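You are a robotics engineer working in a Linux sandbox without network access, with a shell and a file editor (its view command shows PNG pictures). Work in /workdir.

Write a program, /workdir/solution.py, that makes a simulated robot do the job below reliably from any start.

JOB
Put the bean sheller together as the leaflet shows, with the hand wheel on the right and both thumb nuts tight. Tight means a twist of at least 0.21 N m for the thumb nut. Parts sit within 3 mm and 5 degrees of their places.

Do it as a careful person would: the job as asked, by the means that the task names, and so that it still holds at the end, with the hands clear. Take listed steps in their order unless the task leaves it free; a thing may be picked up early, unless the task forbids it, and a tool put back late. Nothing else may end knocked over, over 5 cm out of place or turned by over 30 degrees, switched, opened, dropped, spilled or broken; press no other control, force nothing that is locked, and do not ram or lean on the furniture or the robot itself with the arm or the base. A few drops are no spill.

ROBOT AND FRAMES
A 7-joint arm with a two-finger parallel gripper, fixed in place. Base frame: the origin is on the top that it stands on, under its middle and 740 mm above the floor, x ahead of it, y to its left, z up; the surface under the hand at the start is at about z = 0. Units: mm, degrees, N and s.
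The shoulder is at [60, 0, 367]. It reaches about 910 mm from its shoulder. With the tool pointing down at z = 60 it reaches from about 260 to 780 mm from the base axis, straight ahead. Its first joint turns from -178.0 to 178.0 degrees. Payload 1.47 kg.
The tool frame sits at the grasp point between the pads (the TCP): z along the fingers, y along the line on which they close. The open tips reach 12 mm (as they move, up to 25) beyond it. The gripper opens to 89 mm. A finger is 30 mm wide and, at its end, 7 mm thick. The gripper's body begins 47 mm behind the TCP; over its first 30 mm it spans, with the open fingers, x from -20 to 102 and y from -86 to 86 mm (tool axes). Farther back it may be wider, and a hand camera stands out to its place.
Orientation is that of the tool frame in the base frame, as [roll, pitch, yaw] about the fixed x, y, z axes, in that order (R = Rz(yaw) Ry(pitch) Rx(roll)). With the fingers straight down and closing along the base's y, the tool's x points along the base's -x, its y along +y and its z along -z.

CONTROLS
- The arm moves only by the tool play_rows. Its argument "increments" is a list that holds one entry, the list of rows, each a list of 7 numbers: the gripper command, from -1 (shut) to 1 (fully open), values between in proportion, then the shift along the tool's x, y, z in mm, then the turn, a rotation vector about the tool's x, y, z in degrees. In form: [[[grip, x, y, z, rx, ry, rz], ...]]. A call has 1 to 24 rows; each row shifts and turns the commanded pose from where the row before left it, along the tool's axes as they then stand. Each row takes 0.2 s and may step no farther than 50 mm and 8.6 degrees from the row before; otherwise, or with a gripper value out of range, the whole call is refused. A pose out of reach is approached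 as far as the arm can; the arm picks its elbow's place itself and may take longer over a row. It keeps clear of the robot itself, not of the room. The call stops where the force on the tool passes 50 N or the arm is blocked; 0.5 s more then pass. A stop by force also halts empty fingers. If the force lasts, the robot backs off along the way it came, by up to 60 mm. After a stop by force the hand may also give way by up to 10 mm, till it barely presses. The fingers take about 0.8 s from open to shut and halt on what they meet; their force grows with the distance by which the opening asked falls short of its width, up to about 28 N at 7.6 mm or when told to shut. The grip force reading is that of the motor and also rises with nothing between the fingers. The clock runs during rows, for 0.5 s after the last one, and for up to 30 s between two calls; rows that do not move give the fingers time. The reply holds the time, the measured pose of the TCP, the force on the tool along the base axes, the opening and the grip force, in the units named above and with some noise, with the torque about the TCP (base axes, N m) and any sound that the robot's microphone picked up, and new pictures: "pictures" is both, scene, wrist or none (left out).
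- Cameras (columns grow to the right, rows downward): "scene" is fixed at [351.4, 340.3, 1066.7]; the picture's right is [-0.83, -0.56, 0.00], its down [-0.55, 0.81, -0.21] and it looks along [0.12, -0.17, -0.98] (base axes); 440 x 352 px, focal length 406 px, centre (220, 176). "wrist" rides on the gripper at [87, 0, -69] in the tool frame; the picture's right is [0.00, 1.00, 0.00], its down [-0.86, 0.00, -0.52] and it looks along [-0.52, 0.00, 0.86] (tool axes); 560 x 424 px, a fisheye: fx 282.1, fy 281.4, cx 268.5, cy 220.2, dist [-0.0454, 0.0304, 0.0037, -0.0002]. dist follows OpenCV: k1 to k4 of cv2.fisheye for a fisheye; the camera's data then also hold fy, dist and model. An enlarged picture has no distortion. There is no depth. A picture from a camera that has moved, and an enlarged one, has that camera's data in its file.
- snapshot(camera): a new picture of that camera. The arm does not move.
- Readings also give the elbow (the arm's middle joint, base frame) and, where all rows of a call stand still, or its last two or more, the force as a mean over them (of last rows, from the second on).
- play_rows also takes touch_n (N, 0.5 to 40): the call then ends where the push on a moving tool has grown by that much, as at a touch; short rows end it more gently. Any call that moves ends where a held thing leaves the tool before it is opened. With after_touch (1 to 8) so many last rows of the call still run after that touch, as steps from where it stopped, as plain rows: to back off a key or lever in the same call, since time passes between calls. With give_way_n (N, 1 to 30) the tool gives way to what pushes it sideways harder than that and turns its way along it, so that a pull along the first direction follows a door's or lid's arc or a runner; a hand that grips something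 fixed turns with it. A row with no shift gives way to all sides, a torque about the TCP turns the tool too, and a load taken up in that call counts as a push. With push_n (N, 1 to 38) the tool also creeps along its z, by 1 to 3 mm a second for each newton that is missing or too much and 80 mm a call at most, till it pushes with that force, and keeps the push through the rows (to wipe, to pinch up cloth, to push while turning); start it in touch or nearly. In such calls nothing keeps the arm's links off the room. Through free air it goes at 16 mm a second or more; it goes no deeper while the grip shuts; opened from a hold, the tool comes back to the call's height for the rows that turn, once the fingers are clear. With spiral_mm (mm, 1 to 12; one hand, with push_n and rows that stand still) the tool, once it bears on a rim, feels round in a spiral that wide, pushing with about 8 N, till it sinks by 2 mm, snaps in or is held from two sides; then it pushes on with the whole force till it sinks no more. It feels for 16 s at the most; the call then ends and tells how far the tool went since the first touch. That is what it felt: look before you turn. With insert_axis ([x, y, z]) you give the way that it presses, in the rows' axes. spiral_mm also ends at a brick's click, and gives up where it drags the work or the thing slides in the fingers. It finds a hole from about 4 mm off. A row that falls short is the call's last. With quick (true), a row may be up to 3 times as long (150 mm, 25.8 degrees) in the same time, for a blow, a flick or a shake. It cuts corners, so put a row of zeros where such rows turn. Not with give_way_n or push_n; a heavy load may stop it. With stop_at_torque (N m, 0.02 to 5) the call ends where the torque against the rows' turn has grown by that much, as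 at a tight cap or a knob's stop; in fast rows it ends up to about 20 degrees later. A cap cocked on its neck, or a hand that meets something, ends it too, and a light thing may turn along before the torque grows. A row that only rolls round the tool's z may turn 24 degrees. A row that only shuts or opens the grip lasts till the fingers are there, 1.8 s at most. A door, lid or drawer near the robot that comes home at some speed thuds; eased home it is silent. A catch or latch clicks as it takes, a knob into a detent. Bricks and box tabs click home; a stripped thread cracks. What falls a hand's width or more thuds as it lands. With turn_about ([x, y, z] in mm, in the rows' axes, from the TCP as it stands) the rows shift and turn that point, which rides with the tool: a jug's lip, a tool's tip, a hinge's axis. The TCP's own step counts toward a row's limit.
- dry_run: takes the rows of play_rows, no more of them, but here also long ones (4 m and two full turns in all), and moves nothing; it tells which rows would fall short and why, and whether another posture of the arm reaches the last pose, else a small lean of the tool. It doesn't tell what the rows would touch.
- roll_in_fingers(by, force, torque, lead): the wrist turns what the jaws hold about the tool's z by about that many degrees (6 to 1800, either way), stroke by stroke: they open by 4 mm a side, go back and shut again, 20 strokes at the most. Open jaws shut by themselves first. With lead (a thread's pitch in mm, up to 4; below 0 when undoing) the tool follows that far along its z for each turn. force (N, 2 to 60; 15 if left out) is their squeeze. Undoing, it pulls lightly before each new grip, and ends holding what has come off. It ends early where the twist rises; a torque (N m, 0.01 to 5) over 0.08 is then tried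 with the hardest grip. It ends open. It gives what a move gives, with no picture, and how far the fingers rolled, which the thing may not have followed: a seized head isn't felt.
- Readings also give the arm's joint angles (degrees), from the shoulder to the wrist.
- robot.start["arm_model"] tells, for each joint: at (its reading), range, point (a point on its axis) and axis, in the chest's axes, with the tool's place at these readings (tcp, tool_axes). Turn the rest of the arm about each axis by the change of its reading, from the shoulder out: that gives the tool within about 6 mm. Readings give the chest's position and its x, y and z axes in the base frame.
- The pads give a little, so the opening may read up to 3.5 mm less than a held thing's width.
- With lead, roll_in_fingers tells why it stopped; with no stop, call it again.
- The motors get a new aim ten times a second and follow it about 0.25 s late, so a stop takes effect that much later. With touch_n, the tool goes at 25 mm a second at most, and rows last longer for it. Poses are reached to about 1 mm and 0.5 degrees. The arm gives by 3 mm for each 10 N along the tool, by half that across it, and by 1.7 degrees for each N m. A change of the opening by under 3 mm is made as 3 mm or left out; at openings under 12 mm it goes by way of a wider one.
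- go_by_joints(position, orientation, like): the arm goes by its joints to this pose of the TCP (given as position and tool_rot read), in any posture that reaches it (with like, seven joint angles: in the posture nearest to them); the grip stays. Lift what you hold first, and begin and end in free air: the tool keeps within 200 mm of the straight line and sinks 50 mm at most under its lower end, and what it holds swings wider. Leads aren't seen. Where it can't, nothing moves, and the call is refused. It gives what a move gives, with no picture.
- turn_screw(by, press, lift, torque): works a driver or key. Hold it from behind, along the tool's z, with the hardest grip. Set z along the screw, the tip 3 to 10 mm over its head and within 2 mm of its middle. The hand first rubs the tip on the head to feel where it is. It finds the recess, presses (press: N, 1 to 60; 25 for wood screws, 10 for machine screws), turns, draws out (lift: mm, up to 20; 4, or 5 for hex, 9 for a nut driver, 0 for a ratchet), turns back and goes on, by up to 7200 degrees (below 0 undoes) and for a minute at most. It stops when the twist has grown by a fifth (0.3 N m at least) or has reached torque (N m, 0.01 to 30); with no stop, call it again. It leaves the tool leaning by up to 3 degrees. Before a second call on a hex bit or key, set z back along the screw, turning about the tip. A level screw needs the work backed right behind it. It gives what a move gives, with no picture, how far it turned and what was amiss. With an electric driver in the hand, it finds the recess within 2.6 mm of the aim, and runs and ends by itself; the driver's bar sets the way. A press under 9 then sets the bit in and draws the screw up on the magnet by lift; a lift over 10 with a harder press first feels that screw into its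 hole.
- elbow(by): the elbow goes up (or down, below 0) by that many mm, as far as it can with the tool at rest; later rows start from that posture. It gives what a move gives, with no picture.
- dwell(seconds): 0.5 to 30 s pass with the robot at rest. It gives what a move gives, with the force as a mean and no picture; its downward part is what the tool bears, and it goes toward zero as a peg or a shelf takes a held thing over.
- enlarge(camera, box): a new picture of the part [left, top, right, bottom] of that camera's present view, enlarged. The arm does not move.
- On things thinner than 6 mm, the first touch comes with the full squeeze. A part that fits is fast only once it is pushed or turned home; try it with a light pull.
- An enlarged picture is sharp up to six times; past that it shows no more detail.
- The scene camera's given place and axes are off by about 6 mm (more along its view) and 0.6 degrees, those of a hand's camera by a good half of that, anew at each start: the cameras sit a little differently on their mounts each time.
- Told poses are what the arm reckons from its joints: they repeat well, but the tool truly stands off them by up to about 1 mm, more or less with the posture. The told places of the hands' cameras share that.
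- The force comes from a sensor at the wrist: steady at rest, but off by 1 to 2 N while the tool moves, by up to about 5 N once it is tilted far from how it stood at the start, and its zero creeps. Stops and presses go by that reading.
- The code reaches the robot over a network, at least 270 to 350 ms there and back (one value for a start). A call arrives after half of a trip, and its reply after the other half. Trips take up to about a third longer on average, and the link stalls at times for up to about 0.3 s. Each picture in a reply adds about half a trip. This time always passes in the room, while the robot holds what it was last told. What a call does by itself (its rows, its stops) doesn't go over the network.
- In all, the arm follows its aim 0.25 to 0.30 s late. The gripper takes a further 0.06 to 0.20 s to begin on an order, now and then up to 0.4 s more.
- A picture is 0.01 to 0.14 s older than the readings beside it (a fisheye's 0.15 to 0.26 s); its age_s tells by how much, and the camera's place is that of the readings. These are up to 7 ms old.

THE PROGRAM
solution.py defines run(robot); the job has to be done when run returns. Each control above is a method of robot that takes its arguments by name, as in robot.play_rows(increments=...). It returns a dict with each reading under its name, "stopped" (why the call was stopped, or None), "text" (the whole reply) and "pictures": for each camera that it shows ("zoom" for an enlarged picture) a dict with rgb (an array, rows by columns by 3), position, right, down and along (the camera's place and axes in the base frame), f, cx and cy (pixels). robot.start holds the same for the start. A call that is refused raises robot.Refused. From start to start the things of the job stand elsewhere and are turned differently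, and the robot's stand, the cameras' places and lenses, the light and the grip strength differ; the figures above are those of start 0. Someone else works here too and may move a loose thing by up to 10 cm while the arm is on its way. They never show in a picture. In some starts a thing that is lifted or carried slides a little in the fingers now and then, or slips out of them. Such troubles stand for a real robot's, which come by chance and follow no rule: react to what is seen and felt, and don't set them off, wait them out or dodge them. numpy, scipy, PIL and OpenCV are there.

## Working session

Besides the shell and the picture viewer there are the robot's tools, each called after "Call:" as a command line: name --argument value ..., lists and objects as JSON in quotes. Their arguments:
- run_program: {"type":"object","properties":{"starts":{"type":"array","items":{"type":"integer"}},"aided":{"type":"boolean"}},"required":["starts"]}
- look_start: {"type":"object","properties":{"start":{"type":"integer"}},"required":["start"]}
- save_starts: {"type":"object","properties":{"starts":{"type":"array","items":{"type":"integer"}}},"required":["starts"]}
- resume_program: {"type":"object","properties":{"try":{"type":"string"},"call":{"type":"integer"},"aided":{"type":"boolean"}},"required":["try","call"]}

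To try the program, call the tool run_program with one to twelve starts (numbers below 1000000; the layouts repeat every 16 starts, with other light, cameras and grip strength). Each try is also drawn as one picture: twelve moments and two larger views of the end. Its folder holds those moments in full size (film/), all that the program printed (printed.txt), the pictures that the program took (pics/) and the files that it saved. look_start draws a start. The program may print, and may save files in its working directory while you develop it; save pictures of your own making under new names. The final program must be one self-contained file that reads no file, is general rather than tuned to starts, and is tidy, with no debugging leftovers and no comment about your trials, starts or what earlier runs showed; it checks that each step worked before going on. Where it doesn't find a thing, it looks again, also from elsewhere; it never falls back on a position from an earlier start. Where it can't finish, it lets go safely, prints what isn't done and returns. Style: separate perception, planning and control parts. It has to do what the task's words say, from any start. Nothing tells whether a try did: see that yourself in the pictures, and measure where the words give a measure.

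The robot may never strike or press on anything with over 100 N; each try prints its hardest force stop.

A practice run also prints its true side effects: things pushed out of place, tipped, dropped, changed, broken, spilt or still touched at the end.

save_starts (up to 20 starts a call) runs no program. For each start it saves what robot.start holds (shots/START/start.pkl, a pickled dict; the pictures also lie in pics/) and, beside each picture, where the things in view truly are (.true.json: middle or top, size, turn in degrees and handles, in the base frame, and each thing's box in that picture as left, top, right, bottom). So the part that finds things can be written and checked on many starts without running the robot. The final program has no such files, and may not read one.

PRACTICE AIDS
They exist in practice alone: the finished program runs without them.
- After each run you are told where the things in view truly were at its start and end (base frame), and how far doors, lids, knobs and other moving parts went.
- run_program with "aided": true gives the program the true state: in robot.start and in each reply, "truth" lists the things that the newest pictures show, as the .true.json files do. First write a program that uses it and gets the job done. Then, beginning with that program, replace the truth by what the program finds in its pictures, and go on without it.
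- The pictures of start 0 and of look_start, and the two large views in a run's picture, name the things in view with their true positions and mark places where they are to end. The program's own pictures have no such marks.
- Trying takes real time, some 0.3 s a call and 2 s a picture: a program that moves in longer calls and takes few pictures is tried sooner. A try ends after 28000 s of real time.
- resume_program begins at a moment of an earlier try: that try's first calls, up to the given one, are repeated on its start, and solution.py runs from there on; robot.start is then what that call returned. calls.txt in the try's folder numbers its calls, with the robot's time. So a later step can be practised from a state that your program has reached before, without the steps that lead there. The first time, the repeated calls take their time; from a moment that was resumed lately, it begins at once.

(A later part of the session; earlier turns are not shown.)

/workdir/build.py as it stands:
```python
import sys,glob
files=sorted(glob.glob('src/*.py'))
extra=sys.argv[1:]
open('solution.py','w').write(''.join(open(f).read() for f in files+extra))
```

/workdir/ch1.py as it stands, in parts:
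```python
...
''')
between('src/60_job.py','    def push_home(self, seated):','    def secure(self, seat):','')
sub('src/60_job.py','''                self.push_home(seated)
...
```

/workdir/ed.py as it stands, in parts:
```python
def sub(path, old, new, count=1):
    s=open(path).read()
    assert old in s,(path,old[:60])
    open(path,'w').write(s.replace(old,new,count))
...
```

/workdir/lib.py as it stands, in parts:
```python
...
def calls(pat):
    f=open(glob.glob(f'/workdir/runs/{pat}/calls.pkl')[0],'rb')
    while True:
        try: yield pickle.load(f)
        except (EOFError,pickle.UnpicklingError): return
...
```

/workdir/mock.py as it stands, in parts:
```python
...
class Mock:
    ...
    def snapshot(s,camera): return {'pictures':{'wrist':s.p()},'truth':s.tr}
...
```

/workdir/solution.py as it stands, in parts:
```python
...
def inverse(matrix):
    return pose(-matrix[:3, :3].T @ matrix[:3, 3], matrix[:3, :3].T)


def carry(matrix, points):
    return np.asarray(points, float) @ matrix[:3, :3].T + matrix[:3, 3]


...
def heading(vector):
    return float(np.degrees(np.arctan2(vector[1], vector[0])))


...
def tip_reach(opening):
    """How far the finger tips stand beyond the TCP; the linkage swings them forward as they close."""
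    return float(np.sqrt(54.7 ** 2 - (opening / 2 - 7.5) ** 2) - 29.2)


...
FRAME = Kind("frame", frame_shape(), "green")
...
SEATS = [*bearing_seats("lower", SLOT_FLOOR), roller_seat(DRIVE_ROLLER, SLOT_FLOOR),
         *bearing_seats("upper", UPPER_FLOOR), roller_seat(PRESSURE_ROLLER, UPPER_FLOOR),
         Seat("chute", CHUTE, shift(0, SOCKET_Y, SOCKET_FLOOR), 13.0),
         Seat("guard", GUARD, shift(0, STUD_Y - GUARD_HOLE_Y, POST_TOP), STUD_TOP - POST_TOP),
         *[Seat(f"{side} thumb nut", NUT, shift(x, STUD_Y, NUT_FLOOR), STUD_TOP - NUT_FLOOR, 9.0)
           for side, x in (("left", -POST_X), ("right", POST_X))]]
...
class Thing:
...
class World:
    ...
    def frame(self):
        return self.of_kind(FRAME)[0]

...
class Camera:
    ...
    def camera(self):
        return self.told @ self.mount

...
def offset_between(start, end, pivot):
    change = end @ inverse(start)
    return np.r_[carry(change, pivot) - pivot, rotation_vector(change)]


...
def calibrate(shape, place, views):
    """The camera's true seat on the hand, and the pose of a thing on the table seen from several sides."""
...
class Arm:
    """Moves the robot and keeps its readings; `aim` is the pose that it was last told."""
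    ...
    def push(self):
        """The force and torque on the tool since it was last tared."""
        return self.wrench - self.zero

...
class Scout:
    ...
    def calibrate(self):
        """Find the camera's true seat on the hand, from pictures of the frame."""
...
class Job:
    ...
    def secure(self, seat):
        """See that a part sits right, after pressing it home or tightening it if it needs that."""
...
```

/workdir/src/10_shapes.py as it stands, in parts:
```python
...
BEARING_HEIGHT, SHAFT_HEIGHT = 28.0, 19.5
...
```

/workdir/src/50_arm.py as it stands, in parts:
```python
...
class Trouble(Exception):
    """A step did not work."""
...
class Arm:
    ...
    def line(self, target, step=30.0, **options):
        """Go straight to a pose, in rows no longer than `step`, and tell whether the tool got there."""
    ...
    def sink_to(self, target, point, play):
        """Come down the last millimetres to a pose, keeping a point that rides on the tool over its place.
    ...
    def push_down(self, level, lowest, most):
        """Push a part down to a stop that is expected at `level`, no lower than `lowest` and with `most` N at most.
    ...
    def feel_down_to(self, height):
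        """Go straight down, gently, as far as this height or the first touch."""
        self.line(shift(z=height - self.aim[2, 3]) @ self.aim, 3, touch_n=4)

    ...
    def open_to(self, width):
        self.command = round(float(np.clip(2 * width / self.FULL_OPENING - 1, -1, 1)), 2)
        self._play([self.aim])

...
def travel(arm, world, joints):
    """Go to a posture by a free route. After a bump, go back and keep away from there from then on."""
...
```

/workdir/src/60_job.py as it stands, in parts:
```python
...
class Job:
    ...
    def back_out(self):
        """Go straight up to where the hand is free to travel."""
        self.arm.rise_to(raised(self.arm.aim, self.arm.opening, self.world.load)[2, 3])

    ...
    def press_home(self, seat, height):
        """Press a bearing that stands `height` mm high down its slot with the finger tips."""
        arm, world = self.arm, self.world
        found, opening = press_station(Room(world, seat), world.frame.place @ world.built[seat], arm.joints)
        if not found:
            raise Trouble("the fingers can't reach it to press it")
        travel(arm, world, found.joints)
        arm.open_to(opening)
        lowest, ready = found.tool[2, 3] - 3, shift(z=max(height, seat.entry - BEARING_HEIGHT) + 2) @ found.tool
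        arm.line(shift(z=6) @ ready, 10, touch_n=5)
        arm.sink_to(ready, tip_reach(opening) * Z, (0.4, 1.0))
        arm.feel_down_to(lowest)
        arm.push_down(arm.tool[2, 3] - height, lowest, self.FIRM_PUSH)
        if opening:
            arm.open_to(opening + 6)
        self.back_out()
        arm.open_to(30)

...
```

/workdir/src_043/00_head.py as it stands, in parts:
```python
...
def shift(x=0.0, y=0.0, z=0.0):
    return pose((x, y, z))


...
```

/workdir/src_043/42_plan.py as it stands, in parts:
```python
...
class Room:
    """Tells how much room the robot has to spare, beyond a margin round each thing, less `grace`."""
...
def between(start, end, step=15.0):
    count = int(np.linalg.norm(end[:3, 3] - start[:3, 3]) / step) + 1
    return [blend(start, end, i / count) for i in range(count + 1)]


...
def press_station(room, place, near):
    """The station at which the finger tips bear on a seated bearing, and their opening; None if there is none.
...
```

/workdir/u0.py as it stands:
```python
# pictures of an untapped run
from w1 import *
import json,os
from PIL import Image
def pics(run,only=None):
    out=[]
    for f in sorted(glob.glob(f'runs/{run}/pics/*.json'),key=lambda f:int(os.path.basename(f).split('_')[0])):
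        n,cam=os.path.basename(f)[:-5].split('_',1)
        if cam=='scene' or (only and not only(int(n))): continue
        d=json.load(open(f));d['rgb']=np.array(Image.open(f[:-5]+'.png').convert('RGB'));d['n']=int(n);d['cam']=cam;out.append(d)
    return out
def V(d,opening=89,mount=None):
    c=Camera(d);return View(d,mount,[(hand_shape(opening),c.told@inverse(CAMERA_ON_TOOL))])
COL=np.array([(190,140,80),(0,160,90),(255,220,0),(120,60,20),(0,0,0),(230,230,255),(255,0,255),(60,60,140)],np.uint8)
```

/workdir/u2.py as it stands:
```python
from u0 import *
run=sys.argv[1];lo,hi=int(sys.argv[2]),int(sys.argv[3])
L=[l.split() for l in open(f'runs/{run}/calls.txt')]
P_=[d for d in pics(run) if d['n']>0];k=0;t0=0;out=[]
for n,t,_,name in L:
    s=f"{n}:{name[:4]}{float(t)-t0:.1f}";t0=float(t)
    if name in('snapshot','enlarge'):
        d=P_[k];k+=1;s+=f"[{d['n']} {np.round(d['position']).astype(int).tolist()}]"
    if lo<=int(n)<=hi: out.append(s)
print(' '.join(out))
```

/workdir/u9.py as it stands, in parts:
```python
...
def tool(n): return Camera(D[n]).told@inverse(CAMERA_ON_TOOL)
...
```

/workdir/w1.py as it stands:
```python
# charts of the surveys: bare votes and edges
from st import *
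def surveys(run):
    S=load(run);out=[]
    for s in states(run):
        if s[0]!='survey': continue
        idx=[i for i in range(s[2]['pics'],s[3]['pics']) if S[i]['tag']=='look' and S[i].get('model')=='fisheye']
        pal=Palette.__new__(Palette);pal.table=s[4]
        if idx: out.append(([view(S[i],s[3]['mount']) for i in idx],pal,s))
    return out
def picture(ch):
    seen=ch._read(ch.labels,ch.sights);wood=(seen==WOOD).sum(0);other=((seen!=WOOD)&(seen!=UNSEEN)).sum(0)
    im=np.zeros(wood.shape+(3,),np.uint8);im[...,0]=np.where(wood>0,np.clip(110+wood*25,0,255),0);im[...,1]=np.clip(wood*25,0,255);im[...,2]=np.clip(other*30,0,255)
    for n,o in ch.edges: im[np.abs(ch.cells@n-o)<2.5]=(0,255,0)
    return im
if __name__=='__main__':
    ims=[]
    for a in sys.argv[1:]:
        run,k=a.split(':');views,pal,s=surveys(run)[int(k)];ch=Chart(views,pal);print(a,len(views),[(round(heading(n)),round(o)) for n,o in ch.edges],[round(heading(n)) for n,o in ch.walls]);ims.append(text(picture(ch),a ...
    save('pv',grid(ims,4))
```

View /workdir/v/pv.png

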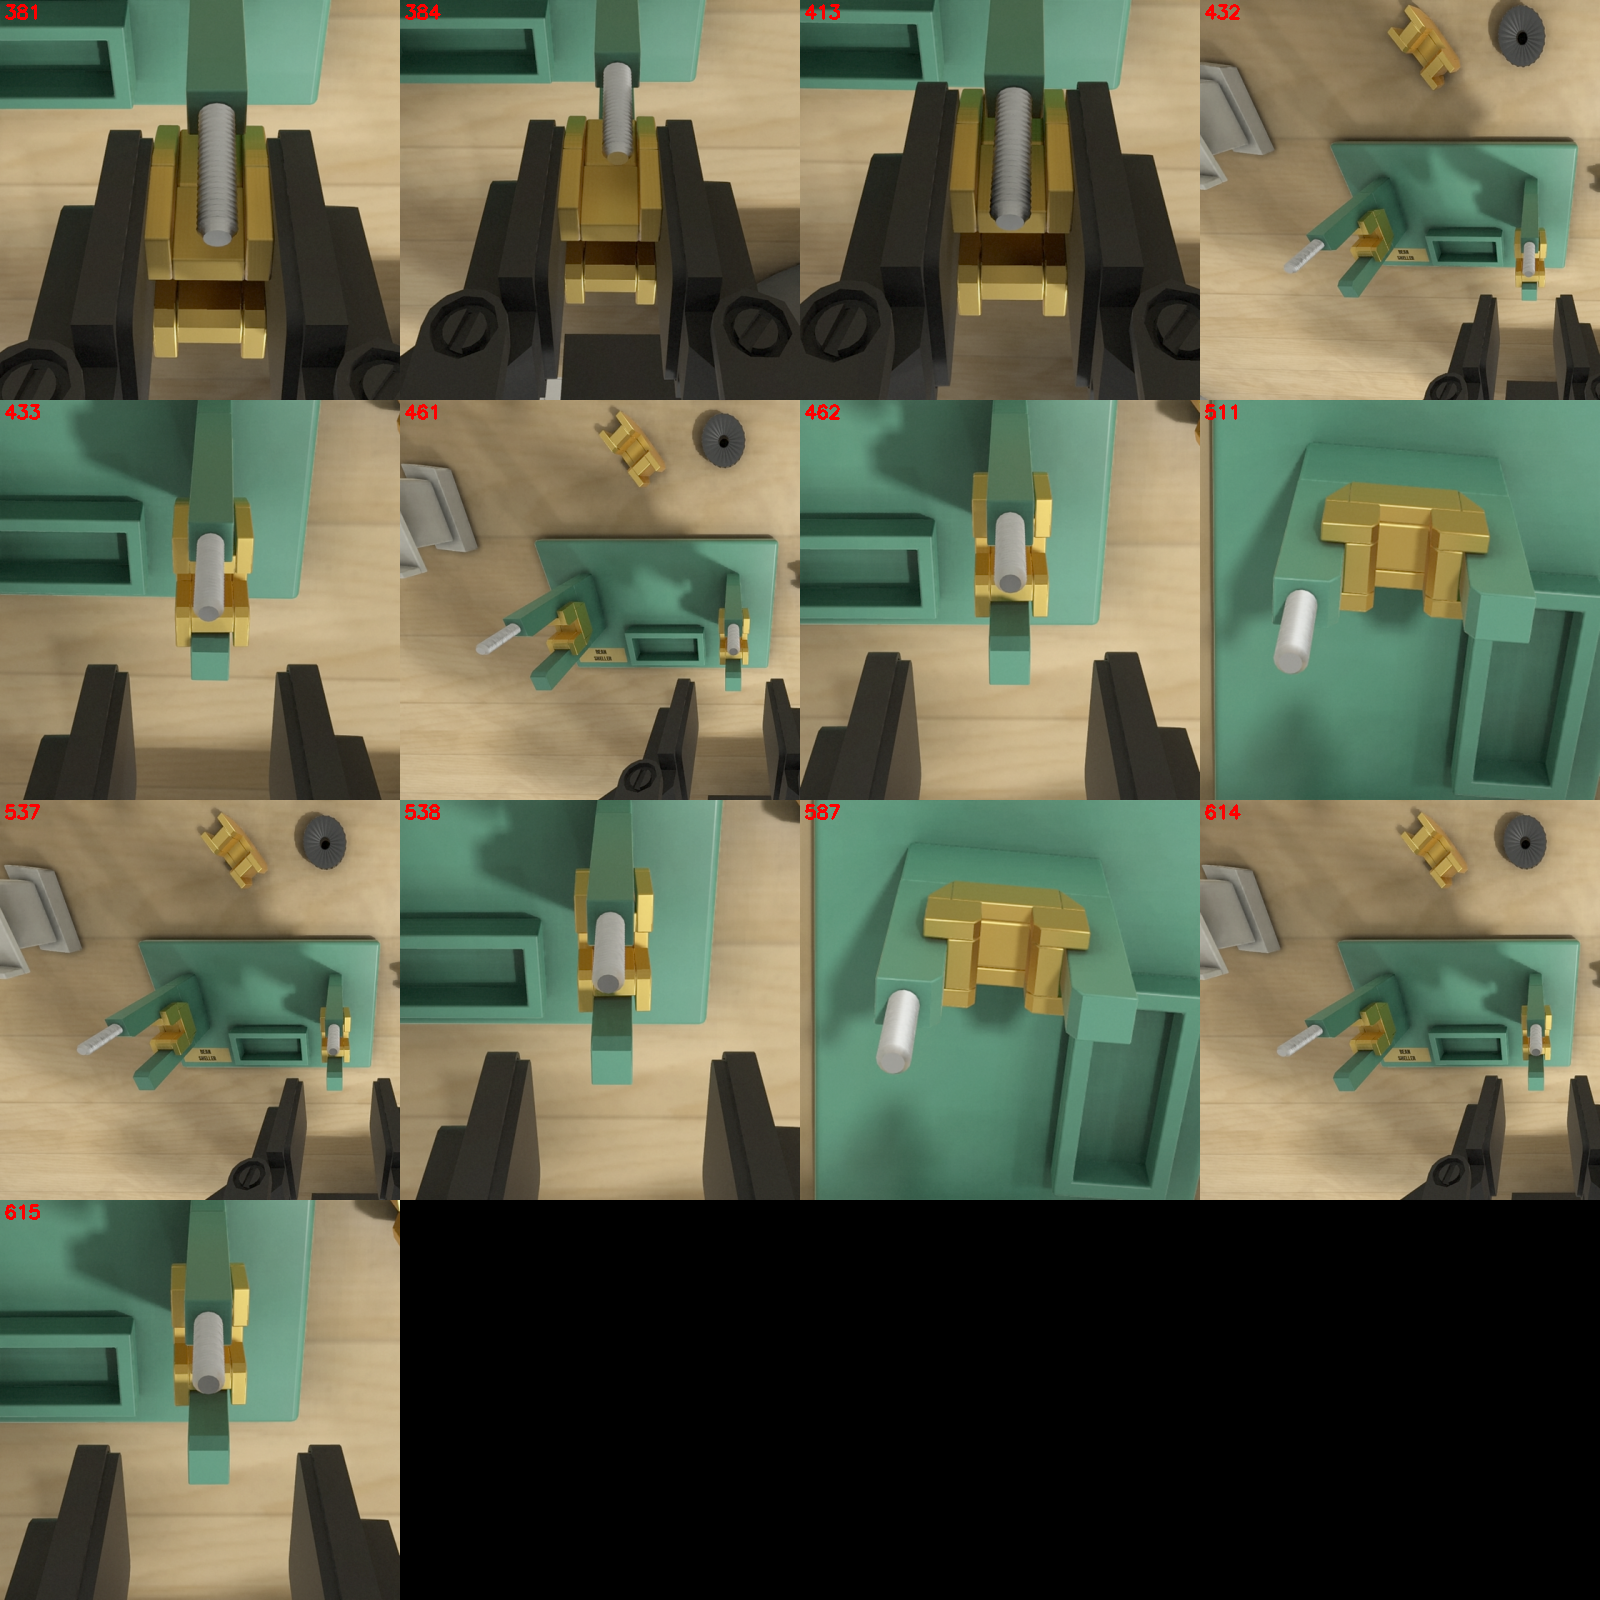

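```bash
cd /workdir; cp solution.py final_046.py; python3 u2.py 042_start238 48 66 | fold -w 250; cat > n5.py <<'E'
from u0 import *
run='042_start238'
L=[l.split() for l in open(f'runs/{run}/calls.txt')]
Z_=[d for d in pics(run,lambda n:n<110) if d['cam']=='zoom']
print([(d['n'],d['position']) for d in Z_[:6]])
mount,F=calibrate(FRAME.shape,P(322,250,-90),[V(d) for d in Z_[1:4]])
print(offset_between(np.eye(4),mount,np.zeros(3))*[1,1,1,57.3,57.3,57.3],F[:3,3],heading(F[:3,0]))
open('/workdir/dev/pr1.py','w').write(f'''

np.set_printoptions(suppress=True,precision=1,linewidth=190)
def setup(robot):
    robot.start['pictures']=robot.snapshot(camera='wrist')['pictures']
    job=Job(robot);arm,w=job.arm,job.world
    arm.command=round(2*arm.opening/arm.FULL_OPENING-1,2);arm.camera.mount=np.array({mount.tolist()})
    w.things=[Thing(FRAME,np.array({F.tolist()}))]
    for s in SEATS[:2]: w.built[s]=s.place
    seat=SEATS[1];inner=Arm._play
    def play(s,places,**o):
        r=inner(s,places,**o);T=w.frame.place@seat.place;A=T[:3,:3]
        tip=carry(inverse(T),carry(s.tool,tip_reach(s.opening)*Z))-(0,0,28)
        if tip[2]<45 and (s.push[2]>3 or s.stopped): print('  tip',tip,'aim',round(s.aim[2,3]-s.tool[2,3],1),'F',s.push[:3]@A,'M',1000*s.push[3:]@A//10/100,'w',s.opening,len(places),(s.stopped or '')[:70])
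        return r
    Arm._play=play
    return job,arm,w,seat
''')
E
python3 n5.py; grep -n "ASTRIDE" src/*.py; cp dev/pr1.py dev/pr2.py; cat >> dev/pr2.py <<'E'
def run(robot):
    job,arm,w,seat=setup(robot)
    for i in range(5):
        try: job.secure(seat);print('secured');return
        except Trouble as e: print(e)
E
python3 build.py dev/pr2.py
```

```text
48:go_b2.6 49:dwel1.4 50:snap0.3[63 [-78, -364, 468]] 51:go_b5.9 52:go_b2.0 53:go_b2.7 54:dwel1.4 55:enla0.3[70 [391, 308, 398]] 56:go_b4.4 57:dwel1.4 58:enla0.3[74 [343, 165, 398]] 59:go_b3.7 60:dwel1.3 61:enla0.4[78 [385, 308, 398]] 62:go_b3.7 63:d
wel1.3 64:enla0.3[82 [239, 274, 398]] 65:go_b7.3 66:go_b2.3
[(70, [391.2, 308.1, 398.0]), (74, [342.8, 164.9, 397.7]), (78, [385.2, 308.5, 398.4]), (82, [238.9, 273.7, 397.9]), (87, [227.7, 666.5, 397.9]), (92, [475.8, -2.8, 398.2])]
[ 0.13 -0.47 -3.45 -0.02 -0.18 -0.11] [322.2  250.94  -0.  ] -89.86814037208684
src/42_plan.py:15:ASTRIDE = 13.5  # the opening at which the finger tips pass on both sides of the frame's posts
src/42_plan.py:163:    for opening, yaws, leans in ((0, (22, -22, 158, -158), (0,)), (ASTRIDE, (90, -90), (0, -8, 8, -16, 16, -30, 30))):
```

Call:
resume_program --try "042_start238" --call 384

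```text
start 238: the program ran to its end; ended at 645 s after 39 calls; force stops 0; side effects: none; picture: runs/046_start238/film.png
truly, at the start (base frame, mm): sheller frame middle [322.0, 250.0, 63.0], turned -90.0 degrees; roller bearing middle [296.0, 404.0, 14.0], turned 49.0 degrees; roller bearing middle [437.0, 254.0, 14.0], turned 126.0 degrees; roller bearing middle [351.0, 115.0, 14.0], turned -163.0 degrees; roller bearing middle [208.0, 350.0, 14.0], turned -147.0 degrees; drive roller middle [320.0, -13.0, 36.0], turned -117.0 degrees; pressure roller middle [388.0, -38.0, 36.0], turned -117.0 degrees; feed chute middle [403.0, 409.0, 37.0], turned -7.0 degrees; finger guard middle [421.0, 654.0, 18.0], turned 70.0 degrees; thumb nut middle [443.0, 197.0, 9.0], turned 114.0 degrees; thumb nut middle [428.0, 106.0, 9.0], turned 148.0 degrees
truly, at the end (base frame, mm): sheller frame middle [322.0, 250.0, 63.0], turned -90.0 degrees; roller bearing middle [332.0, 310.0, 58.0], turned -90.0 degrees; roller bearing middle [437.0, 254.0, 14.0], turned 126.0 degrees; roller bearing middle [351.0, 115.0, 14.0], turned -163.0 degrees; roller bearing middle [332.0, 189.0, 58.0], turned 90.0 degrees; drive roller middle [320.0, -13.0, 36.0], turned -117.0 degrees; pressure roller middle [388.0, -38.0, 36.0], turned -117.0 degrees; feed chute middle [403.0, 409.0, 37.0], turned -7.0 degrees; finger guard middle [421.0, 654.0, 18.0], turned 70.0 degrees; thumb nut middle [443.0, 197.0, 9.0], turned 114.0 degrees; thumb nut middle [428.0, 106.0, 9.0], turned 148.0 degrees; sheller leaflet middle [576.0, 250.0, 133.0], turned -90.0 degrees; roller rest middle [355.0, -22.0, 20.0], turned -117.0 degrees
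  tip [-0.6  0.  24.2] aim 0.0 F [-0.7 -0.3  0.1] M [ 0.  0. -0.] w 13.1 12 stopped in row 5: the force on the tool changed by as much as was aske
  tip [-0.6  0.1 24.1] aim -3.9 F [-0.5 -2.6  9.6] M [-0.2 -0.1 -0. ] w 13.1 2 
  tip [-0.7  0.  23.7] aim -7.5 F [ 1.6 -6.3 20.7] M [-0.3 -0.2 -0.1] w 13.6 2 
  tip [-1.   0.  23.5] aim -11.3 F [ 3.9 -7.7 28.3] M [-0.3 -0.4 -0.1] w 13.6 2 
  tip [-1.   0.3 20.7] aim -12.5 F [ 4.1 -7.5 31.4] M [-0.2 -0.4 -0. ] w 14.0 2 
  tip [-0.7  0.3 16.9] aim -12.7 F [ 3.3 -4.8 30.8] M [-0.2 -0.4 -0. ] w 14.0 2 
  tip [3.4 0.  9.8] aim -9.3 F [ 8.9 -0.3 23. ] M [-0.1 -0.3  0.1] w 27.1 2 
  tip [3.3 0.2 7.5] aim -11.0 F [ 7.5 -2.6 28.7] M [-0.1 -0.5  0. ] w 26.9 2 
  tip [-0.7  0.3  7.1] aim 0.0 F [-2.5  0.4 -1.2] M [ 0.1 -0.1 -0.1] w 12.9 2 stopped in row 2: the held thing left the tool; the commanded pose is 
  tip [-1.   0.7  7.1] aim -4.0 F [ 1.9 -3.5 11.1] M [-0.1 -0.1 -0. ] w 13.6 2 
  tip [-1.   0.7  7. ] aim -7.9 F [ 3.3 -4.8 21.1] M [-0.2 -0.3 -0. ] w 13.6 2 
  tip [-1.1  0.7  6.9] aim -11.8 F [ 3.5 -7.9 31.2] M [-0.3 -0.4 -0. ] w 13.6 2 
  tip [-0.8  0.5  3.9] aim -12.8 F [ 3.4 -6.3 32.8] M [-0.3 -0.4 -0.1] w 13.6 2 
  tip [-0.8  0.8  0.6] aim -13.2 F [ 4.4 -5.1 34.8] M [-0.3 -0.5 -0. ] w 13.6 8 
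  tip [-0.9  0.7 -0.4] aim -13.7 F [ 3.  -5.1 34.6] M [-0.2 -0.4 -0. ] w 14.0 3 
  tip [-0.8  0.7 -0.4] aim -15.2 F [ 2.7 -3.3 36. ] M [-0.3 -0.4 -0. ] w 14.5 3 
  tip [ 4.   0.7 -5.2] aim -11.5 F [ 9.8 -0.4 32.7] M [-0.2 -0.5  0.2] w 28.3 3 
  tip [ 2.5  0.7 -2.9] aim -2.6 F [-2.8 -3.7 11. ] M [-0.1 -0.  -0.2] w 23.7 4 
secured
```

```bash
cd /workdir; python3 - <<'E'
from ed import *
sub('src/42_plan.py','''on both sides of the frame's posts
''','''on both sides of the frame's posts
HUGGING = 10.8  # the least opening at which they slide along the posts
''')
sub('src/60_job.py','''        arm.feel_down_to(lowest)
        arm.push_down(arm.tool[2, 3] - height, lowest, self.FIRM_PUSH)
        if opening:''','''        arm.feel_down_to(lowest)
        if opening and arm.tool[2, 3] < post_top - 2:
            arm.open_to(HUGGING)
        arm.push_down(arm.tool[2, 3] - height, lowest, self.FIRM_PUSH)
        if opening:''')
sub('src/60_job.py','''        lowest, ready = found.tool[2, 3] - 3, shift(z=max(height, seat.entry - BEARING_HEIGHT) + 2) @ found.tool
''','''        lowest, post_top = found.tool[2, 3] - 3, found.tool[2, 3] + seat.entry - BEARING_HEIGHT
        ready = shift(z=max(height, seat.entry - BEARING_HEIGHT) + 2) @ found.tool
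''')
sub('src/60_job.py','''        """Press a bearing that stands `height` mm high down its slot with the finger tips."""''','''        """Press a bearing that stands `height` mm high down its slot with the finger tips.

        Tips that are astride the posts close up to them, or they would slide off the narrow flanges.
        """''')
E
python3 build.py dev/pr2.py
```

```text
(no output)
```

Call:
resume_program --try "042_start238" --call 384

```text
start 238: the program ran to its end; ended at 786 s after 148 calls; force stops 0; side effects: none; picture: runs/047_start238/film.png
truly, at the start (base frame, mm): sheller frame middle [322.0, 250.0, 63.0], turned -90.0 degrees; roller bearing middle [296.0, 404.0, 14.0], turned 49.0 degrees; roller bearing middle [437.0, 254.0, 14.0], turned 126.0 degrees; roller bearing middle [351.0, 115.0, 14.0], turned -163.0 degrees; roller bearing middle [208.0, 350.0, 14.0], turned -147.0 degrees; drive roller middle [320.0, -13.0, 36.0], turned -117.0 degrees; pressure roller middle [388.0, -38.0, 36.0], turned -117.0 degrees; feed chute middle [403.0, 409.0, 37.0], turned -7.0 degrees; finger guard middle [421.0, 654.0, 18.0], turned 70.0 degrees; thumb nut middle [443.0, 197.0, 9.0], turned 114.0 degrees; thumb nut middle [428.0, 106.0, 9.0], turned 148.0 degrees
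truly, at the end (base frame, mm): sheller frame middle [322.0, 250.0, 63.0], turned -90.0 degrees; roller bearing middle [332.0, 310.0, 58.0], turned -90.0 degrees; roller bearing middle [437.0, 254.0, 14.0], turned 126.0 degrees; roller bearing middle [351.0, 115.0, 14.0], turned -163.0 degrees; roller bearing middle [332.0, 190.0, 58.0], turned 90.0 degrees; drive roller middle [320.0, -13.0, 36.0], turned -117.0 degrees; pressure roller middle [388.0, -38.0, 36.0], turned -117.0 degrees; feed chute middle [403.0, 409.0, 37.0], turned -7.0 degrees; finger guard middle [421.0, 654.0, 18.0], turned 70.0 degrees; thumb nut middle [443.0, 197.0, 9.0], turned 114.0 degrees; thumb nut middle [428.0, 106.0, 9.0], turned 148.0 degrees; sheller leaflet middle [576.0, 250.0, 133.0], turned -90.0 degrees; roller rest middle [355.0, -22.0, 20.0], turned -117.0 degrees
 0.1 11.1] aim -7.8 F [ 4.5 -4.9 21.1] M [-0.1 -0.1 -0. ] w 11.3 2 
  tip [ 0.3  0.1 10.6] aim -11.3 F [ 6.4 -7.  30. ] M [-0.2 -0.1 -0. ] w 10.3 2 
  tip [ 0.3  0.1 10.6] aim -15.3 F [ 8.3 -8.9 39.1] M [-0.3 -0.2 -0.1] w 10.3 2 
  tip [ 0.3  0.1 10.5] aim -17.0 F [ 6.8 -7.9 42.3] M [-0.3 -0.1 -0.1] w 10.3 1 
  tip [ 0.4 -0.1 10.7] aim 0.0 F [ 0.2 -0.2  0.4] M [ 0.  0. -0.] w 14.0 5 stopped in row 5: the held thing left the tool; the commanded pose is 
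it stands 10 mm too high
  tip [-0.1 -0.1 10.3] aim -0.0 F [-0.4  0.1  0.1] M [ 0. -0. -0.] w 13.1 12 stopped in row 9: the force on the tool changed by as much as was aske
  tip [ 0.5 -0.1 10.1] aim -3.8 F [ 4.4 -3.2 11.7] M [-0.1 -0.1  0. ] w 9.9 2 
  tip [ 0.5 -0.1 10.1] aim -7.8 F [ 5.1 -7.5 22.9] M [-0.2 -0.2 -0. ] w 9.9 2 
  tip [ 0.5 -0.1 10. ] aim -11.7 F [ 6.3 -8.4 32.1] M [-0.2 -0.3 -0. ] w 9.9 2 
  tip [ 0.4 -0.1  9.9] aim -15.5 F [ 7.5 -9.1 39.2] M [-0.3 -0.2 -0. ] w 9.9 2 
  tip [ 0.4 -0.1  9.7] aim -17.0 F [ 5.9 -7.8 41.9] M [-0.3 -0.2 -0. ] w 9.9 1 
  tip [ 0.8 -0.   8.9] aim -17.7 F [ 5.7 -6.3 43. ] M [-0.3 -0.1 -0. ] w 9.9 1 
  tip [1.1 0.  8.9] aim 0.0 F [ 0.7 -0.   1.2] M [ 0. -0. -0.] w 14.0 5 stopped in row 5: the held thing left the tool; the commanded pose is 
it stands 8 mm too high
  tip [-0.7  0.2  8.8] aim 0.0 F [-0.8 -0.1  0.7] M [-0.  0. -0.] w 12.9 12 stopped in row 10: the force on the tool changed by as much as was ask
  tip [-0.4  0.1  8.6] aim -3.8 F [ 1.8 -3.2 11. ] M [-0.1 -0.1 -0. ] w 12.4 2 
  tip [0.9 0.3 8.9] aim 0.0 F [0.5 0.  0.8] M [-0. -0. -0.] w 9.9 2 stopped in row 1: the held thing left the tool; the commanded pose is 
  tip [0.9 0.3 8.9] aim -4.0 F [ 2.8 -3.5 11.6] M [-0.1 -0.1 -0. ] w 9.9 2 
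  tip [0.8 0.3 8.8] aim -7.9 F [ 3.5 -6.8 21.9] M [-0.2 -0.1 -0.1] w 9.9 2 
  tip [0.8 0.3 8.8] aim -11.9 F [ 6.8 -8.2 32.4] M [-0.3 -0.2 -0. ] w 9.9 2 
  tip [0.7 0.4 8.4] aim -15.3 F [ 7.2 -8.6 40.5] M [-0.3 -0.1 -0. ] w 9.9 2 
  tip [0.6 0.5 7.8] aim -16.2 F [ 5.8 -6.3 39.2] M [-0.3 -0.1 -0.1] w 9.9 1 
  tip [0.7 0.4 4.5] aim -14.6 F [ 3.2 -5.3 35.1] M [-0.2 -0.  -0. ] w 9.9 1 
  tip [0.8 0.3 3.8] aim -16.9 F [ 3.1 -4.8 39.5] M [-0.2 -0.1 -0.1] w 9.9 6 
  tip [0.8 0.1 2.2] aim -16.9 F [ 1.8 -5.3 41.3] M [-0.2 -0.  -0.1] w 9.9 4 
  tip [0.6 0.1 1.2] aim -17.4 F [ 2.6 -3.7 40.9] M [-0.1 -0.1 -0.1] w 9.9 3 
  tip [ 0.8 -0.  -0.1] aim -17.6 F [ 0.8 -3.2 40. ] M [-0.2 -0.  -0.1] w 9.9 3 
  tip [ 0.7 -0.  -0.1] aim -19.1 F [ 1.9 -4.3 44.9] M [-0.2 -0.  -0.1] w 9.9 3 
secured
```

```bash
cd /workdir; head -32 runs/047_start238/printed.txt | cut -c1-150; sed -i 's/^HUGGING = 10.8/HUGGING = 11.8/' src/42_plan.py; python3 build.py dev/pr2.py
```

```text
  tip [-0.7  0.2 24.5] aim 0.0 F [-0.7 -0.4  0.6] M [-0.  0.  0.] w 13.1 12 stopped in row 4: the force on the tool changed by as much as was aske
  tip [ 0.4 -0.2 24.4] aim -3.9 F [ 4.5 -3.6 11.7] M [-0.3 -0.1  0. ] w 10.8 2 
  tip [ 0.2 -0.2 24. ] aim -7.5 F [ 5.2 -7.1 22. ] M [-0.3 -0.1  0. ] w 11.3 2 
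  tip [ 0.2 -0.1 23.8] aim -11.3 F [ 4.5 -7.6 28.2] M [-0.3 -0.1 -0. ] w 11.3 2 
  tip [ 0.2 -0.1 20.5] aim -12.0 F [ 5.2 -6.1 30.5] M [-0.2 -0.1  0. ] w 10.3 2 
  tip [ 0.3 -0.1 20.3] aim -15.8 F [ 7.6 -7.1 39.4] M [-0.3 -0.2  0. ] w 10.3 2 
  tip [ 0.4 -0.2 19.8] aim -17.0 F [ 4.4 -7.  39.4] M [-0.3 -0.1 -0. ] w 10.3 1 
  tip [ 0.4  0.1 18.5] aim -17.4 F [ 4.2 -5.1 40. ] M [-0.4 -0.1  0. ] w 10.3 1 
  tip [ 0.4 -0.3 17.5] aim -17.9 F [ 3.3 -3.4 39.2] M [-0.3 -0.1  0. ] w 10.3 1 
  tip [ 0.5 -0.2 16.4] aim -18.6 F [ 3.4 -3.4 41.4] M [-0.4 -0.1  0. ] w 10.3 1 
  tip [ 0.5 -0.3 14.9] aim -18.6 F [ 1.7 -3.5 41.2] M [-0.3 -0.  -0.1] w 10.3 1 
  tip [ 0.5 -0.2 13.8] aim -19.0 F [ 1.6 -3.4 41.8] M [-0.4 -0.  -0. ] w 10.3 1 
  tip [ 0.4 -0.2 13.3] aim -20.0 F [ 3.3 -2.4 44.2] M [-0.4 -0.1  0. ] w 10.3 1 
  tip [ 0.5 -0.2 13.3] aim 0.0 F [-0.1  0.2  0.2] M [-0. -0.  0.] w 13.1 6 stopped in row 6: the held thing left the tool; the commanded pose is 
it stands 12 mm too high
  tip [-0.5  0.4 12.4] aim 0.0 F [-0.3  0.   0.4] M [-0.  0.  0.] w 13.1 12 stopped in row 9: the force on the tool changed by as much as was aske
  tip [-0.2  0.4 12.4] aim -4.0 F [ 1.4 -3.1 11.1] M [-0.  0.  0.] w 11.5 2 
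  tip [ 0.7  0.4 12.2] aim -7.7 F [ 6.3 -4.2 22. ] M [-0.1 -0.2  0.1] w 9.9 2 
  tip [ 0.7  0.4 12.2] aim -11.7 F [ 4.9 -7.8 32.3] M [-0.2 -0.2  0. ] w 9.9 2 
  tip [ 0.7  0.4 12.1] aim -15.4 F [ 6.  -8.1 39.2] M [-0.3 -0.2  0. ] w 9.9 2 
  tip [ 0.6  0.5 11.7] aim -16.7 F [ 6.3 -7.3 42.6] M [-0.3 -0.2  0.1] w 9.9 1 
it stands 11 mm too high
  tip [-0.5  0.3 11.3] aim -0.0 F [-0.4  0.   0.4] M [-0.  0.  0.] w 13.1 12 stopped in row 9: the force on the tool changed by as much as was aske
  tip [ 0.   0.  11.2] aim -3.9 F [ 2.8 -3.5 10.8] M [-0.  -0.  -0.1] w 10.8 2 
  tip [-0.   0.1 11.1] aim -7.8 F [ 4.5 -4.9 21.1] M [-0.1 -0.1 -0. ] w 11.3 2 
  tip [ 0.3  0.1 10.6] aim -11.3 F [ 6.4 -7.  30. ] M [-0.2 -0.1 -0. ] w 10.3 2 
  tip [ 0.3  0.1 10.6] aim -15.3 F [ 8.3 -8.9 39.1] M [-0.3 -0.2 -0.1] w 10.3 2 
  tip [ 0.3  0.1 10.5] aim -17.0 F [ 6.8 -7.9 42.3] M [-0.3 -0.1 -0.1] w 10.3 1 
  tip [ 0.4 -0.1 10.7] aim 0.0 F [ 0.2 -0.2  0.4] M [ 0.  0. -0.] w 14.0 5 stopped in row 5: the held thing left the tool; the commanded pose is 
it stands 10 mm too high
  tip [-0.1 -0.1 10.3] aim -0.0 F [-0.4  0.1  0.1] M [ 0. -0. -0.] w 13.1 12 stopped in row 9: the force on the tool changed by as much as was aske
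  tip [ 0.5 -0.1 10.1] aim -3.8 F [ 4.4 -3.2 11.7] M [-0.1 -0.1  0. ] w 9.9 2 
```

Call:
resume_program --try "042_start238" --call 384

```text
start 238: the program ran to its end; ended at 705 s after 88 calls; force stops 0; side effects: none; picture: runs/048_start238/film.png
truly, at the start (base frame, mm): sheller frame middle [322.0, 250.0, 63.0], turned -90.0 degrees; roller bearing middle [296.0, 404.0, 14.0], turned 49.0 degrees; roller bearing middle [437.0, 254.0, 14.0], turned 126.0 degrees; roller bearing middle [351.0, 115.0, 14.0], turned -163.0 degrees; roller bearing middle [208.0, 350.0, 14.0], turned -147.0 degrees; drive roller middle [320.0, -13.0, 36.0], turned -117.0 degrees; pressure roller middle [388.0, -38.0, 36.0], turned -117.0 degrees; feed chute middle [403.0, 409.0, 37.0], turned -7.0 degrees; finger guard middle [421.0, 654.0, 18.0], turned 70.0 degrees; thumb nut middle [443.0, 197.0, 9.0], turned 114.0 degrees; thumb nut middle [428.0, 106.0, 9.0], turned 148.0 degrees
truly, at the end (base frame, mm): sheller frame middle [322.0, 250.0, 63.0], turned -90.0 degrees; roller bearing middle [332.0, 310.0, 58.0], turned -90.0 degrees; roller bearing middle [437.0, 254.0, 14.0], turned 126.0 degrees; roller bearing middle [351.0, 115.0, 14.0], turned -163.0 degrees; roller bearing middle [332.0, 190.0, 58.0], turned 90.0 degrees; drive roller middle [320.0, -13.0, 36.0], turned -117.0 degrees; pressure roller middle [388.0, -38.0, 36.0], turned -117.0 degrees; feed chute middle [403.0, 409.0, 37.0], turned -7.0 degrees; finger guard middle [421.0, 654.0, 18.0], turned 70.0 degrees; thumb nut middle [443.0, 197.0, 9.0], turned 114.0 degrees; thumb nut middle [428.0, 106.0, 9.0], turned 148.0 degrees; sheller leaflet middle [576.0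, 250.0, 133.0], turned -90.0 degrees; roller rest middle [355.0, -22.0, 20.0], turned -117.0 degrees
  tip [-1.   0.4 24.2] aim 0.0 F [-1.5 -0.2  0.5] M [-0.1  0.  -0. ] w 13.6 12 stopped in row 4: the force on the tool changed by as much as was aske
  tip [-0.4  0.3 24.3] aim -4.1 F [ 2.4 -2.6 11. ] M [-0.2  0.   0. ] w 12.0 2 
  tip [-0.5  0.2 23.9] aim -7.7 F [ 2.9 -5.7 21. ] M [-0.3 -0.1  0. ] w 12.4 2 
  tip [ 0.3  0.4 23.6] aim -11.4 F [ 6.6 -6.1 28.5] M [-0.3 -0.2  0. ] w 9.9 2 
  tip [ 0.3  0.4 23.4] aim -15.2 F [ 7.8 -8.2 38.3] M [-0.4 -0.2  0. ] w 9.9 2 
  tip [ 0.6  0.2 23. ] aim -16.8 F [ 7.7 -7.3 41.8] M [-0.3 -0.2  0. ] w 9.9 1 
  tip [ 0.4  0.2 22.2] aim -17.5 F [ 4.5 -7.1 42.5] M [-0.3 -0.1  0. ] w 9.9 1 
  tip [ 0.5  0.1 22.5] aim 0.0 F [ 0.2  0.  -0. ] M [-0.  0.  0.] w 13.1 5 stopped in row 5: the held thing left the tool; the commanded pose is 
it stands 22 mm too high
  tip [-0.8  0.4 21.2] aim -0.0 F [-0.1  0.1  0.4] M [-0.  0.  0.] w 12.9 12 stopped in row 6: the force on the tool changed by as much as was aske
  tip [-0.6  0.4 21.1] aim -3.9 F [ 1.4 -3.5 11.1] M [-0.1 -0.1 -0. ] w 12.4 2 
  tip [-1.   0.4 20.7] aim -7.5 F [ 1.7 -4.5 19.5] M [-0.2 -0.2 -0. ] w 12.9 2 
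  tip [-0.9  0.4 20.7] aim -11.5 F [ 4.9 -7.3 29. ] M [-0.3 -0.3  0. ] w 12.9 2 
  tip [-0.8  0.4 21. ] aim -15.8 F [ 6.  -8.5 38.4] M [-0.3 -0.4  0. ] w 12.9 2 
  tip [-0.7  0.4 21. ] aim -17.8 F [ 4.1 -7.2 41.3] M [-0.4 -0.4  0. ] w 12.9 1 
  tip [-0.7  0.4 20.9] aim -19.2 F [ 6.1 -7.1 46. ] M [-0.4 -0.5  0. ] w 12.9 1 
it stands 21 mm too high
  tip [-0.2 -0.2 21. ] aim -0.0 F [-0.7  0.   0.3] M [ 0. -0.  0.] w 14.0 12 stopped in row 6: the force on the tool changed by as much as was aske
  tip [ 0.  -0.3 20.8] aim -3.8 F [ 2.8 -3.8 10.7] M [-0.  0. -0.] w 11.5 2 
  tip [-0.1 -0.2 20.5] aim -7.5 F [ 3.5 -6.9 21.3] M [-0.1 -0.1 -0. ] w 12.0 2 
  tip [-0.1 -0.4 20.5] aim -11.5 F [ 4.2 -7.2 27.9] M [-0.2 -0.1 -0. ] w 12.0 2 
  tip [-0.2 -0.2 17.2] aim -12.2 F [ 4.1 -6.2 30.1] M [-0.2 -0.2 -0. ] w 12.4 2 
  tip [ 0.  -0.  13.2] aim -12.2 F [ 2.1 -4.8 27.7] M [-0.2 -0.1 -0. ] w 11.5 2 
  tip [-0.  -0.3  9.4] aim -12.4 F [ 2.8 -3.5 28.2] M [-0.1 -0.1 -0. ] w 12.0 2 
  tip [ 0.2 -0.3  4.9] aim -11.9 F [ 1.1 -2.9 27.4] M [-0.1 -0.1 -0. ] w 11.5 2 
  tip [ 0.  -0.4  0.9] aim -11.9 F [ 1.7 -1.5 27.3] M [-0.1 -0.1 -0. ] w 11.5 8 
  tip [ 0.  -0.4 -0.7] aim -11.8 F [ 0.9 -2.6 26.8] M [-0.1 -0.1 -0. ] w 11.3 3 
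  tip [-0.  -0.4 -0.7] aim -13.3 F [ 2.1 -1.9 29.9] M [-0.1 -0.1  0. ] w 11.5 3 
  tip [-0.  -0.4 -0.7] aim -14.8 F [ 1.6 -3.3 34.9] M [-0.1 -0.1 -0. ] w 11.5 3 
secured
```

```bash
cd /workdir; cp src_043/42_plan.py src/42_plan.py; python3 - <<'E'
from ed import *
between('src/60_job.py','    def press_home(self, seat, height):','    # Tightening a nut','''    def press_home(self, seat, height):
        """Press a bearing that stands `height` mm high down its slot with the finger tips.

        They are centred over the posts and again just over the bearing, which jams if it is pushed on one side.
        """
        arm, world = self.arm, self.world
        found, opening = press_station(Room(world, seat), world.frame.place @ world.built[seat], arm.joints)
        if not found:
            raise Trouble("the fingers can't reach it to press it")
        travel(arm, world, found.joints)
        arm.open_to(opening)
        lowest, tips, post_top = found.tool[2, 3] - 3, tip_reach(opening) * Z, seat.entry - BEARING_HEIGHT
        for level in (post_top, height) if height < post_top - 2 else (max(post_top, height),):
            ready = shift(z=level + 1.5) @ found.tool
            arm.line(shift(z=6) @ ready, 10, touch_n=5)
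            arm.sink_to(ready, tips, (0.25, 1.0))
        arm.feel_down_to(lowest)
        arm.push_down(arm.tool[2, 3] - height, lowest, self.FIRM_PUSH)
        if opening:
            arm.open_to(opening + 6)
        self.back_out()
        arm.open_to(30)

''')
E
sed -n '/def press_home/,/def tighten/p' src/60_job.py | tail -12; python3 build.py dev/pr2.py
```

```text
            arm.line(shift(z=6) @ ready, 10, touch_n=5)
            arm.sink_to(ready, tips, (0.25, 1.0))
        arm.feel_down_to(lowest)
        arm.push_down(arm.tool[2, 3] - height, lowest, self.FIRM_PUSH)
        if opening:
            arm.open_to(opening + 6)
        self.back_out()
        arm.open_to(30)

    # Tightening a nut

    def tighten(self, seat):
```

Call:
resume_program --try "042_start238" --call 384

```text
start 238: the program ran to its end; ended at 701 s after 85 calls; force stops 0; side effects: none; picture: runs/049_start238/film.png
truly, at the start (base frame, mm): sheller frame middle [322.0, 250.0, 63.0], turned -90.0 degrees; roller bearing middle [296.0, 404.0, 14.0], turned 49.0 degrees; roller bearing middle [437.0, 254.0, 14.0], turned 126.0 degrees; roller bearing middle [351.0, 115.0, 14.0], turned -163.0 degrees; roller bearing middle [208.0, 350.0, 14.0], turned -147.0 degrees; drive roller middle [320.0, -13.0, 36.0], turned -117.0 degrees; pressure roller middle [388.0, -38.0, 36.0], turned -117.0 degrees; feed chute middle [403.0, 409.0, 37.0], turned -7.0 degrees; finger guard middle [421.0, 654.0, 18.0], turned 70.0 degrees; thumb nut middle [443.0, 197.0, 9.0], turned 114.0 degrees; thumb nut middle [428.0, 106.0, 9.0], turned 148.0 degrees
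truly, at the end (base frame, mm): sheller frame middle [322.0, 250.0, 63.0], turned -90.0 degrees; roller bearing middle [332.0, 310.0, 58.0], turned -90.0 degrees; roller bearing middle [437.0, 254.0, 14.0], turned 126.0 degrees; roller bearing middle [351.0, 115.0, 14.0], turned -163.0 degrees; roller bearing middle [332.0, 190.0, 58.0], turned 90.0 degrees; drive roller middle [320.0, -13.0, 36.0], turned -117.0 degrees; pressure roller middle [388.0, -38.0, 36.0], turned -117.0 degrees; feed chute middle [403.0, 409.0, 37.0], turned -7.0 degrees; finger guard middle [421.0, 654.0, 18.0], turned 70.0 degrees; thumb nut middle [443.0, 197.0, 9.0], turned 114.0 degrees; thumb nut middle [428.0, 106.0, 9.0], turned 148.0 degrees; sheller leaflet middle [576.0, 250.0, 133.0], turned -90.0 degrees; roller rest middle [355.0, -22.0, 20.0], turned -117.0 degrees
  tip [-0.8  0.3 24.5] aim 0.0 F [-1.3  0.1 -0.6] M [-0.  0. -0.] w 13.1 10 stopped in row 3: the force on the tool changed by as much as was aske
  tip [-1.   0.4 24.2] aim -3.7 F [-0.7 -2.5  9.7] M [-0.2 -0.  -0. ] w 13.6 2 
  tip [-1.2  0.5 23.8] aim -7.3 F [ 1.6 -3.1 17.1] M [-0.3 -0.2 -0. ] w 13.6 2 
  tip [-1.1  0.4 23.4] aim -10.9 F [ 3.7 -7.2 28.2] M [-0.3 -0.4 -0. ] w 14.0 2 
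  tip [-1.   0.6 21.9] aim -13.4 F [ 3.7 -7.2 32. ] M [-0.3 -0.5 -0. ] w 14.0 2 
  tip [-0.9  0.3 18.8] aim -14.2 F [ 3.3 -5.4 32.5] M [-0.2 -0.4 -0. ] w 14.0 2 
  tip [-0.7  0.2 14.7] aim -13.8 F [ 2.4 -4.5 31.2] M [-0.2 -0.3  0. ] w 12.9 2 
  tip [1.8 0.4 8.4] aim -11.2 F [ 9.9  2.2 24.7] M [-0.1 -0.3  0.2] w 26.0 2 
  tip [1.7 0.5 6.1] aim -13.1 F [ 4.2 -2.5 31.7] M [-0.1 -0.3  0.1] w 22.3 2 
  tip [1.6 0.5 6.2] aim -17.2 F [ 4.9 -5.4 41.7] M [-0.2 -0.4  0. ] w 22.1 8 
  tip [1.7 0.5 6.2] aim -18.7 F [ 3.9 -5.8 43.8] M [-0.3 -0.3  0. ] w 22.1 3 
  tip [-0.4  0.5  8.2] aim 0.0 F [-0.1  0.   0.1] M [ 0.  -0.1 -0.1] w 12.0 5 stopped in row 5: the held thing left the tool; the commanded pose is 
it stands 8 mm too high
  tip [ 0.2 -0.2  8.4] aim -0.0 F [-0.3 -0.2  0.8] M [0. 0. 0.] w 12.9 5 stopped in row 3: the force on the tool changed by as much as was aske
  tip [-0.5 -0.2  8. ] aim -3.6 F [ 1.2 -3.9 10.9] M [-0.  -0.1 -0. ] w 13.1 2 
  tip [-0.8 -0.2  7.6] aim -7.2 F [ 1.3 -6.4 19.3] M [-0.1 -0.2 -0.1] w 13.6 2 
  tip [-0.8 -0.   7.5] aim -11.1 F [ 2.4 -7.2 28.7] M [-0.2 -0.4 -0.1] w 14.0 2 
  tip [-1.   0.2  5.2] aim -12.8 F [ 2.7 -6.4 31.7] M [-0.3 -0.4 -0.1] w 14.0 2 
  tip [-1.   0.2  1. ] aim -12.6 F [ 3.3 -4.3 30.2] M [-0.1 -0.4  0. ] w 14.0 8 
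  tip [-1.  -0.1  0.1] aim -13.2 F [ 2.2 -4.8 32. ] M [-0.1 -0.4 -0. ] w 14.0 3 
  tip [ 0.7  0.1 -2.6] aim -11.7 F [ 7.4  1.8 25.5] M [-0.1 -0.4  0.2] w 26.0 3 
  tip [-0.6  0.6 -0.3] aim 0.0 F [-2.8 -1.3  2.2] M [ 0. -0.  0.] w 13.6 4 stopped in row 4: the held thing left the tool; the commanded pose is 
secured
```

Call:
resume_program --try "042_start238" --call 384

```text
start 238: the program ran to its end; ended at 656 s after 51 calls; force stops 0; side effects: none; picture: runs/050_start238/film.png
truly, at the start (base frame, mm): sheller frame middle [322.0, 250.0, 63.0], turned -90.0 degrees; roller bearing middle [296.0, 404.0, 14.0], turned 49.0 degrees; roller bearing middle [437.0, 254.0, 14.0], turned 126.0 degrees; roller bearing middle [351.0, 115.0, 14.0], turned -163.0 degrees; roller bearing middle [208.0, 350.0, 14.0], turned -147.0 degrees; drive roller middle [320.0, -13.0, 36.0], turned -117.0 degrees; pressure roller middle [388.0, -38.0, 36.0], turned -117.0 degrees; feed chute middle [403.0, 409.0, 37.0], turned -7.0 degrees; finger guard middle [421.0, 654.0, 18.0], turned 70.0 degrees; thumb nut middle [443.0, 197.0, 9.0], turned 114.0 degrees; thumb nut middle [428.0, 106.0, 9.0], turned 148.0 degrees
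truly, at the end (base frame, mm): sheller frame middle [322.0, 250.0, 63.0], turned -90.0 degrees; roller bearing middle [332.0, 310.0, 58.0], turned -90.0 degrees; roller bearing middle [437.0, 254.0, 14.0], turned 126.0 degrees; roller bearing middle [351.0, 115.0, 14.0], turned -163.0 degrees; roller bearing middle [332.0, 189.0, 58.0], turned 90.0 degrees; drive roller middle [320.0, -13.0, 36.0], turned -117.0 degrees; pressure roller middle [388.0, -38.0, 36.0], turned -117.0 degrees; feed chute middle [403.0, 409.0, 37.0], turned -7.0 degrees; finger guard middle [421.0, 654.0, 18.0], turned 70.0 degrees; thumb nut middle [443.0, 197.0, 9.0], turned 114.0 degrees; thumb nut middle [428.0, 106.0, 9.0], turned 148.0 degrees; sheller leaflet middle [576.0, 250.0, 133.0], turned -90.0 degrees; roller rest middle [355.0, -22.0, 20.0], turned -117.0 degrees
  tip [-0.7  0.3 24.4] aim 0.0 F [-1.9  0.3 -0.2] M [ 0.   0.1 -0. ] w 13.6 10 stopped in row 3: the force on the tool changed by as much as was aske
  tip [-0.7  0.3 24. ] aim -3.6 F [ 0.2 -2.4 10.3] M [-0.2 -0.1 -0. ] w 14.0 2 
  tip [-1.   0.6 23.8] aim -7.4 F [ 1.9 -4.1 20.4] M [-0.3 -0.2 -0. ] w 14.0 2 
  tip [-1.1  0.6 23.6] aim -11.2 F [ 3.4 -7.3 28.6] M [-0.2 -0.3 -0. ] w 14.0 2 
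  tip [-1.   0.3 21.5] aim -13.1 F [ 3.8 -7.1 32.6] M [-0.3 -0.4 -0. ] w 14.0 2 
  tip [-1.1  0.7 17.2] aim -12.5 F [ 2.5 -4.3 30.7] M [-0.2 -0.4  0. ] w 14.0 2 
  tip [-0.9  0.3 13.8] aim -13.1 F [ 2.7 -4.7 32.3] M [-0.2 -0.4  0. ] w 14.0 2 
  tip [0.4 0.2 9.1] aim -12.2 F [ 1.9 -2.5 30.5] M [-0.1 -0.4 -0.1] w 19.6 2 
  tip [-1.  -0.   7.1] aim 0.0 F [-8.  -3.8  9.5] M [-0.1  0.1  0.1] w 13.1 2 stopped in row 2: the held thing left the tool; the commanded pose is 
  tip [-0.5  0.1  6.8] aim -3.7 F [-1.3 -5.2 20.1] M [-0.2 -0.3  0. ] w 14.5 2 
  tip [-0.5  0.1  6.7] aim -7.6 F [-1.1 -7.8 28.3] M [-0.3 -0.3  0. ] w 14.5 2 
  tip [-0.4  0.4  4.7] aim -9.6 F [ 2.  -6.4 33.7] M [-0.2 -0.4  0.1] w 14.5 2 
  tip [-0.8  0.2  1.5] aim -9.9 F [ 0.8 -6.3 34.1] M [-0.2 -0.4  0.1] w 14.0 7 
  tip [-0.7  0.3  0.3] aim -10.6 F [ 1.2 -4.6 33.6] M [-0.1 -0.5  0.1] w 14.0 4 
  tip [-0.9  0.1 -0.4] aim -11.4 F [ 3.1 -3.3 36.7] M [-0.2 -0.5  0.1] w 14.0 3 
  tip [-0.8  0.  -0.4] aim -12.9 F [ 2.2 -4.4 41.1] M [-0.2 -0.5  0.1] w 14.0 3 
  tip [-0.7  0.1 -0.1] aim -0.3 F [-8.  -3.7  8.9] M [ 0.1 -0.2 -0.2] w 13.6 4 
secured
```

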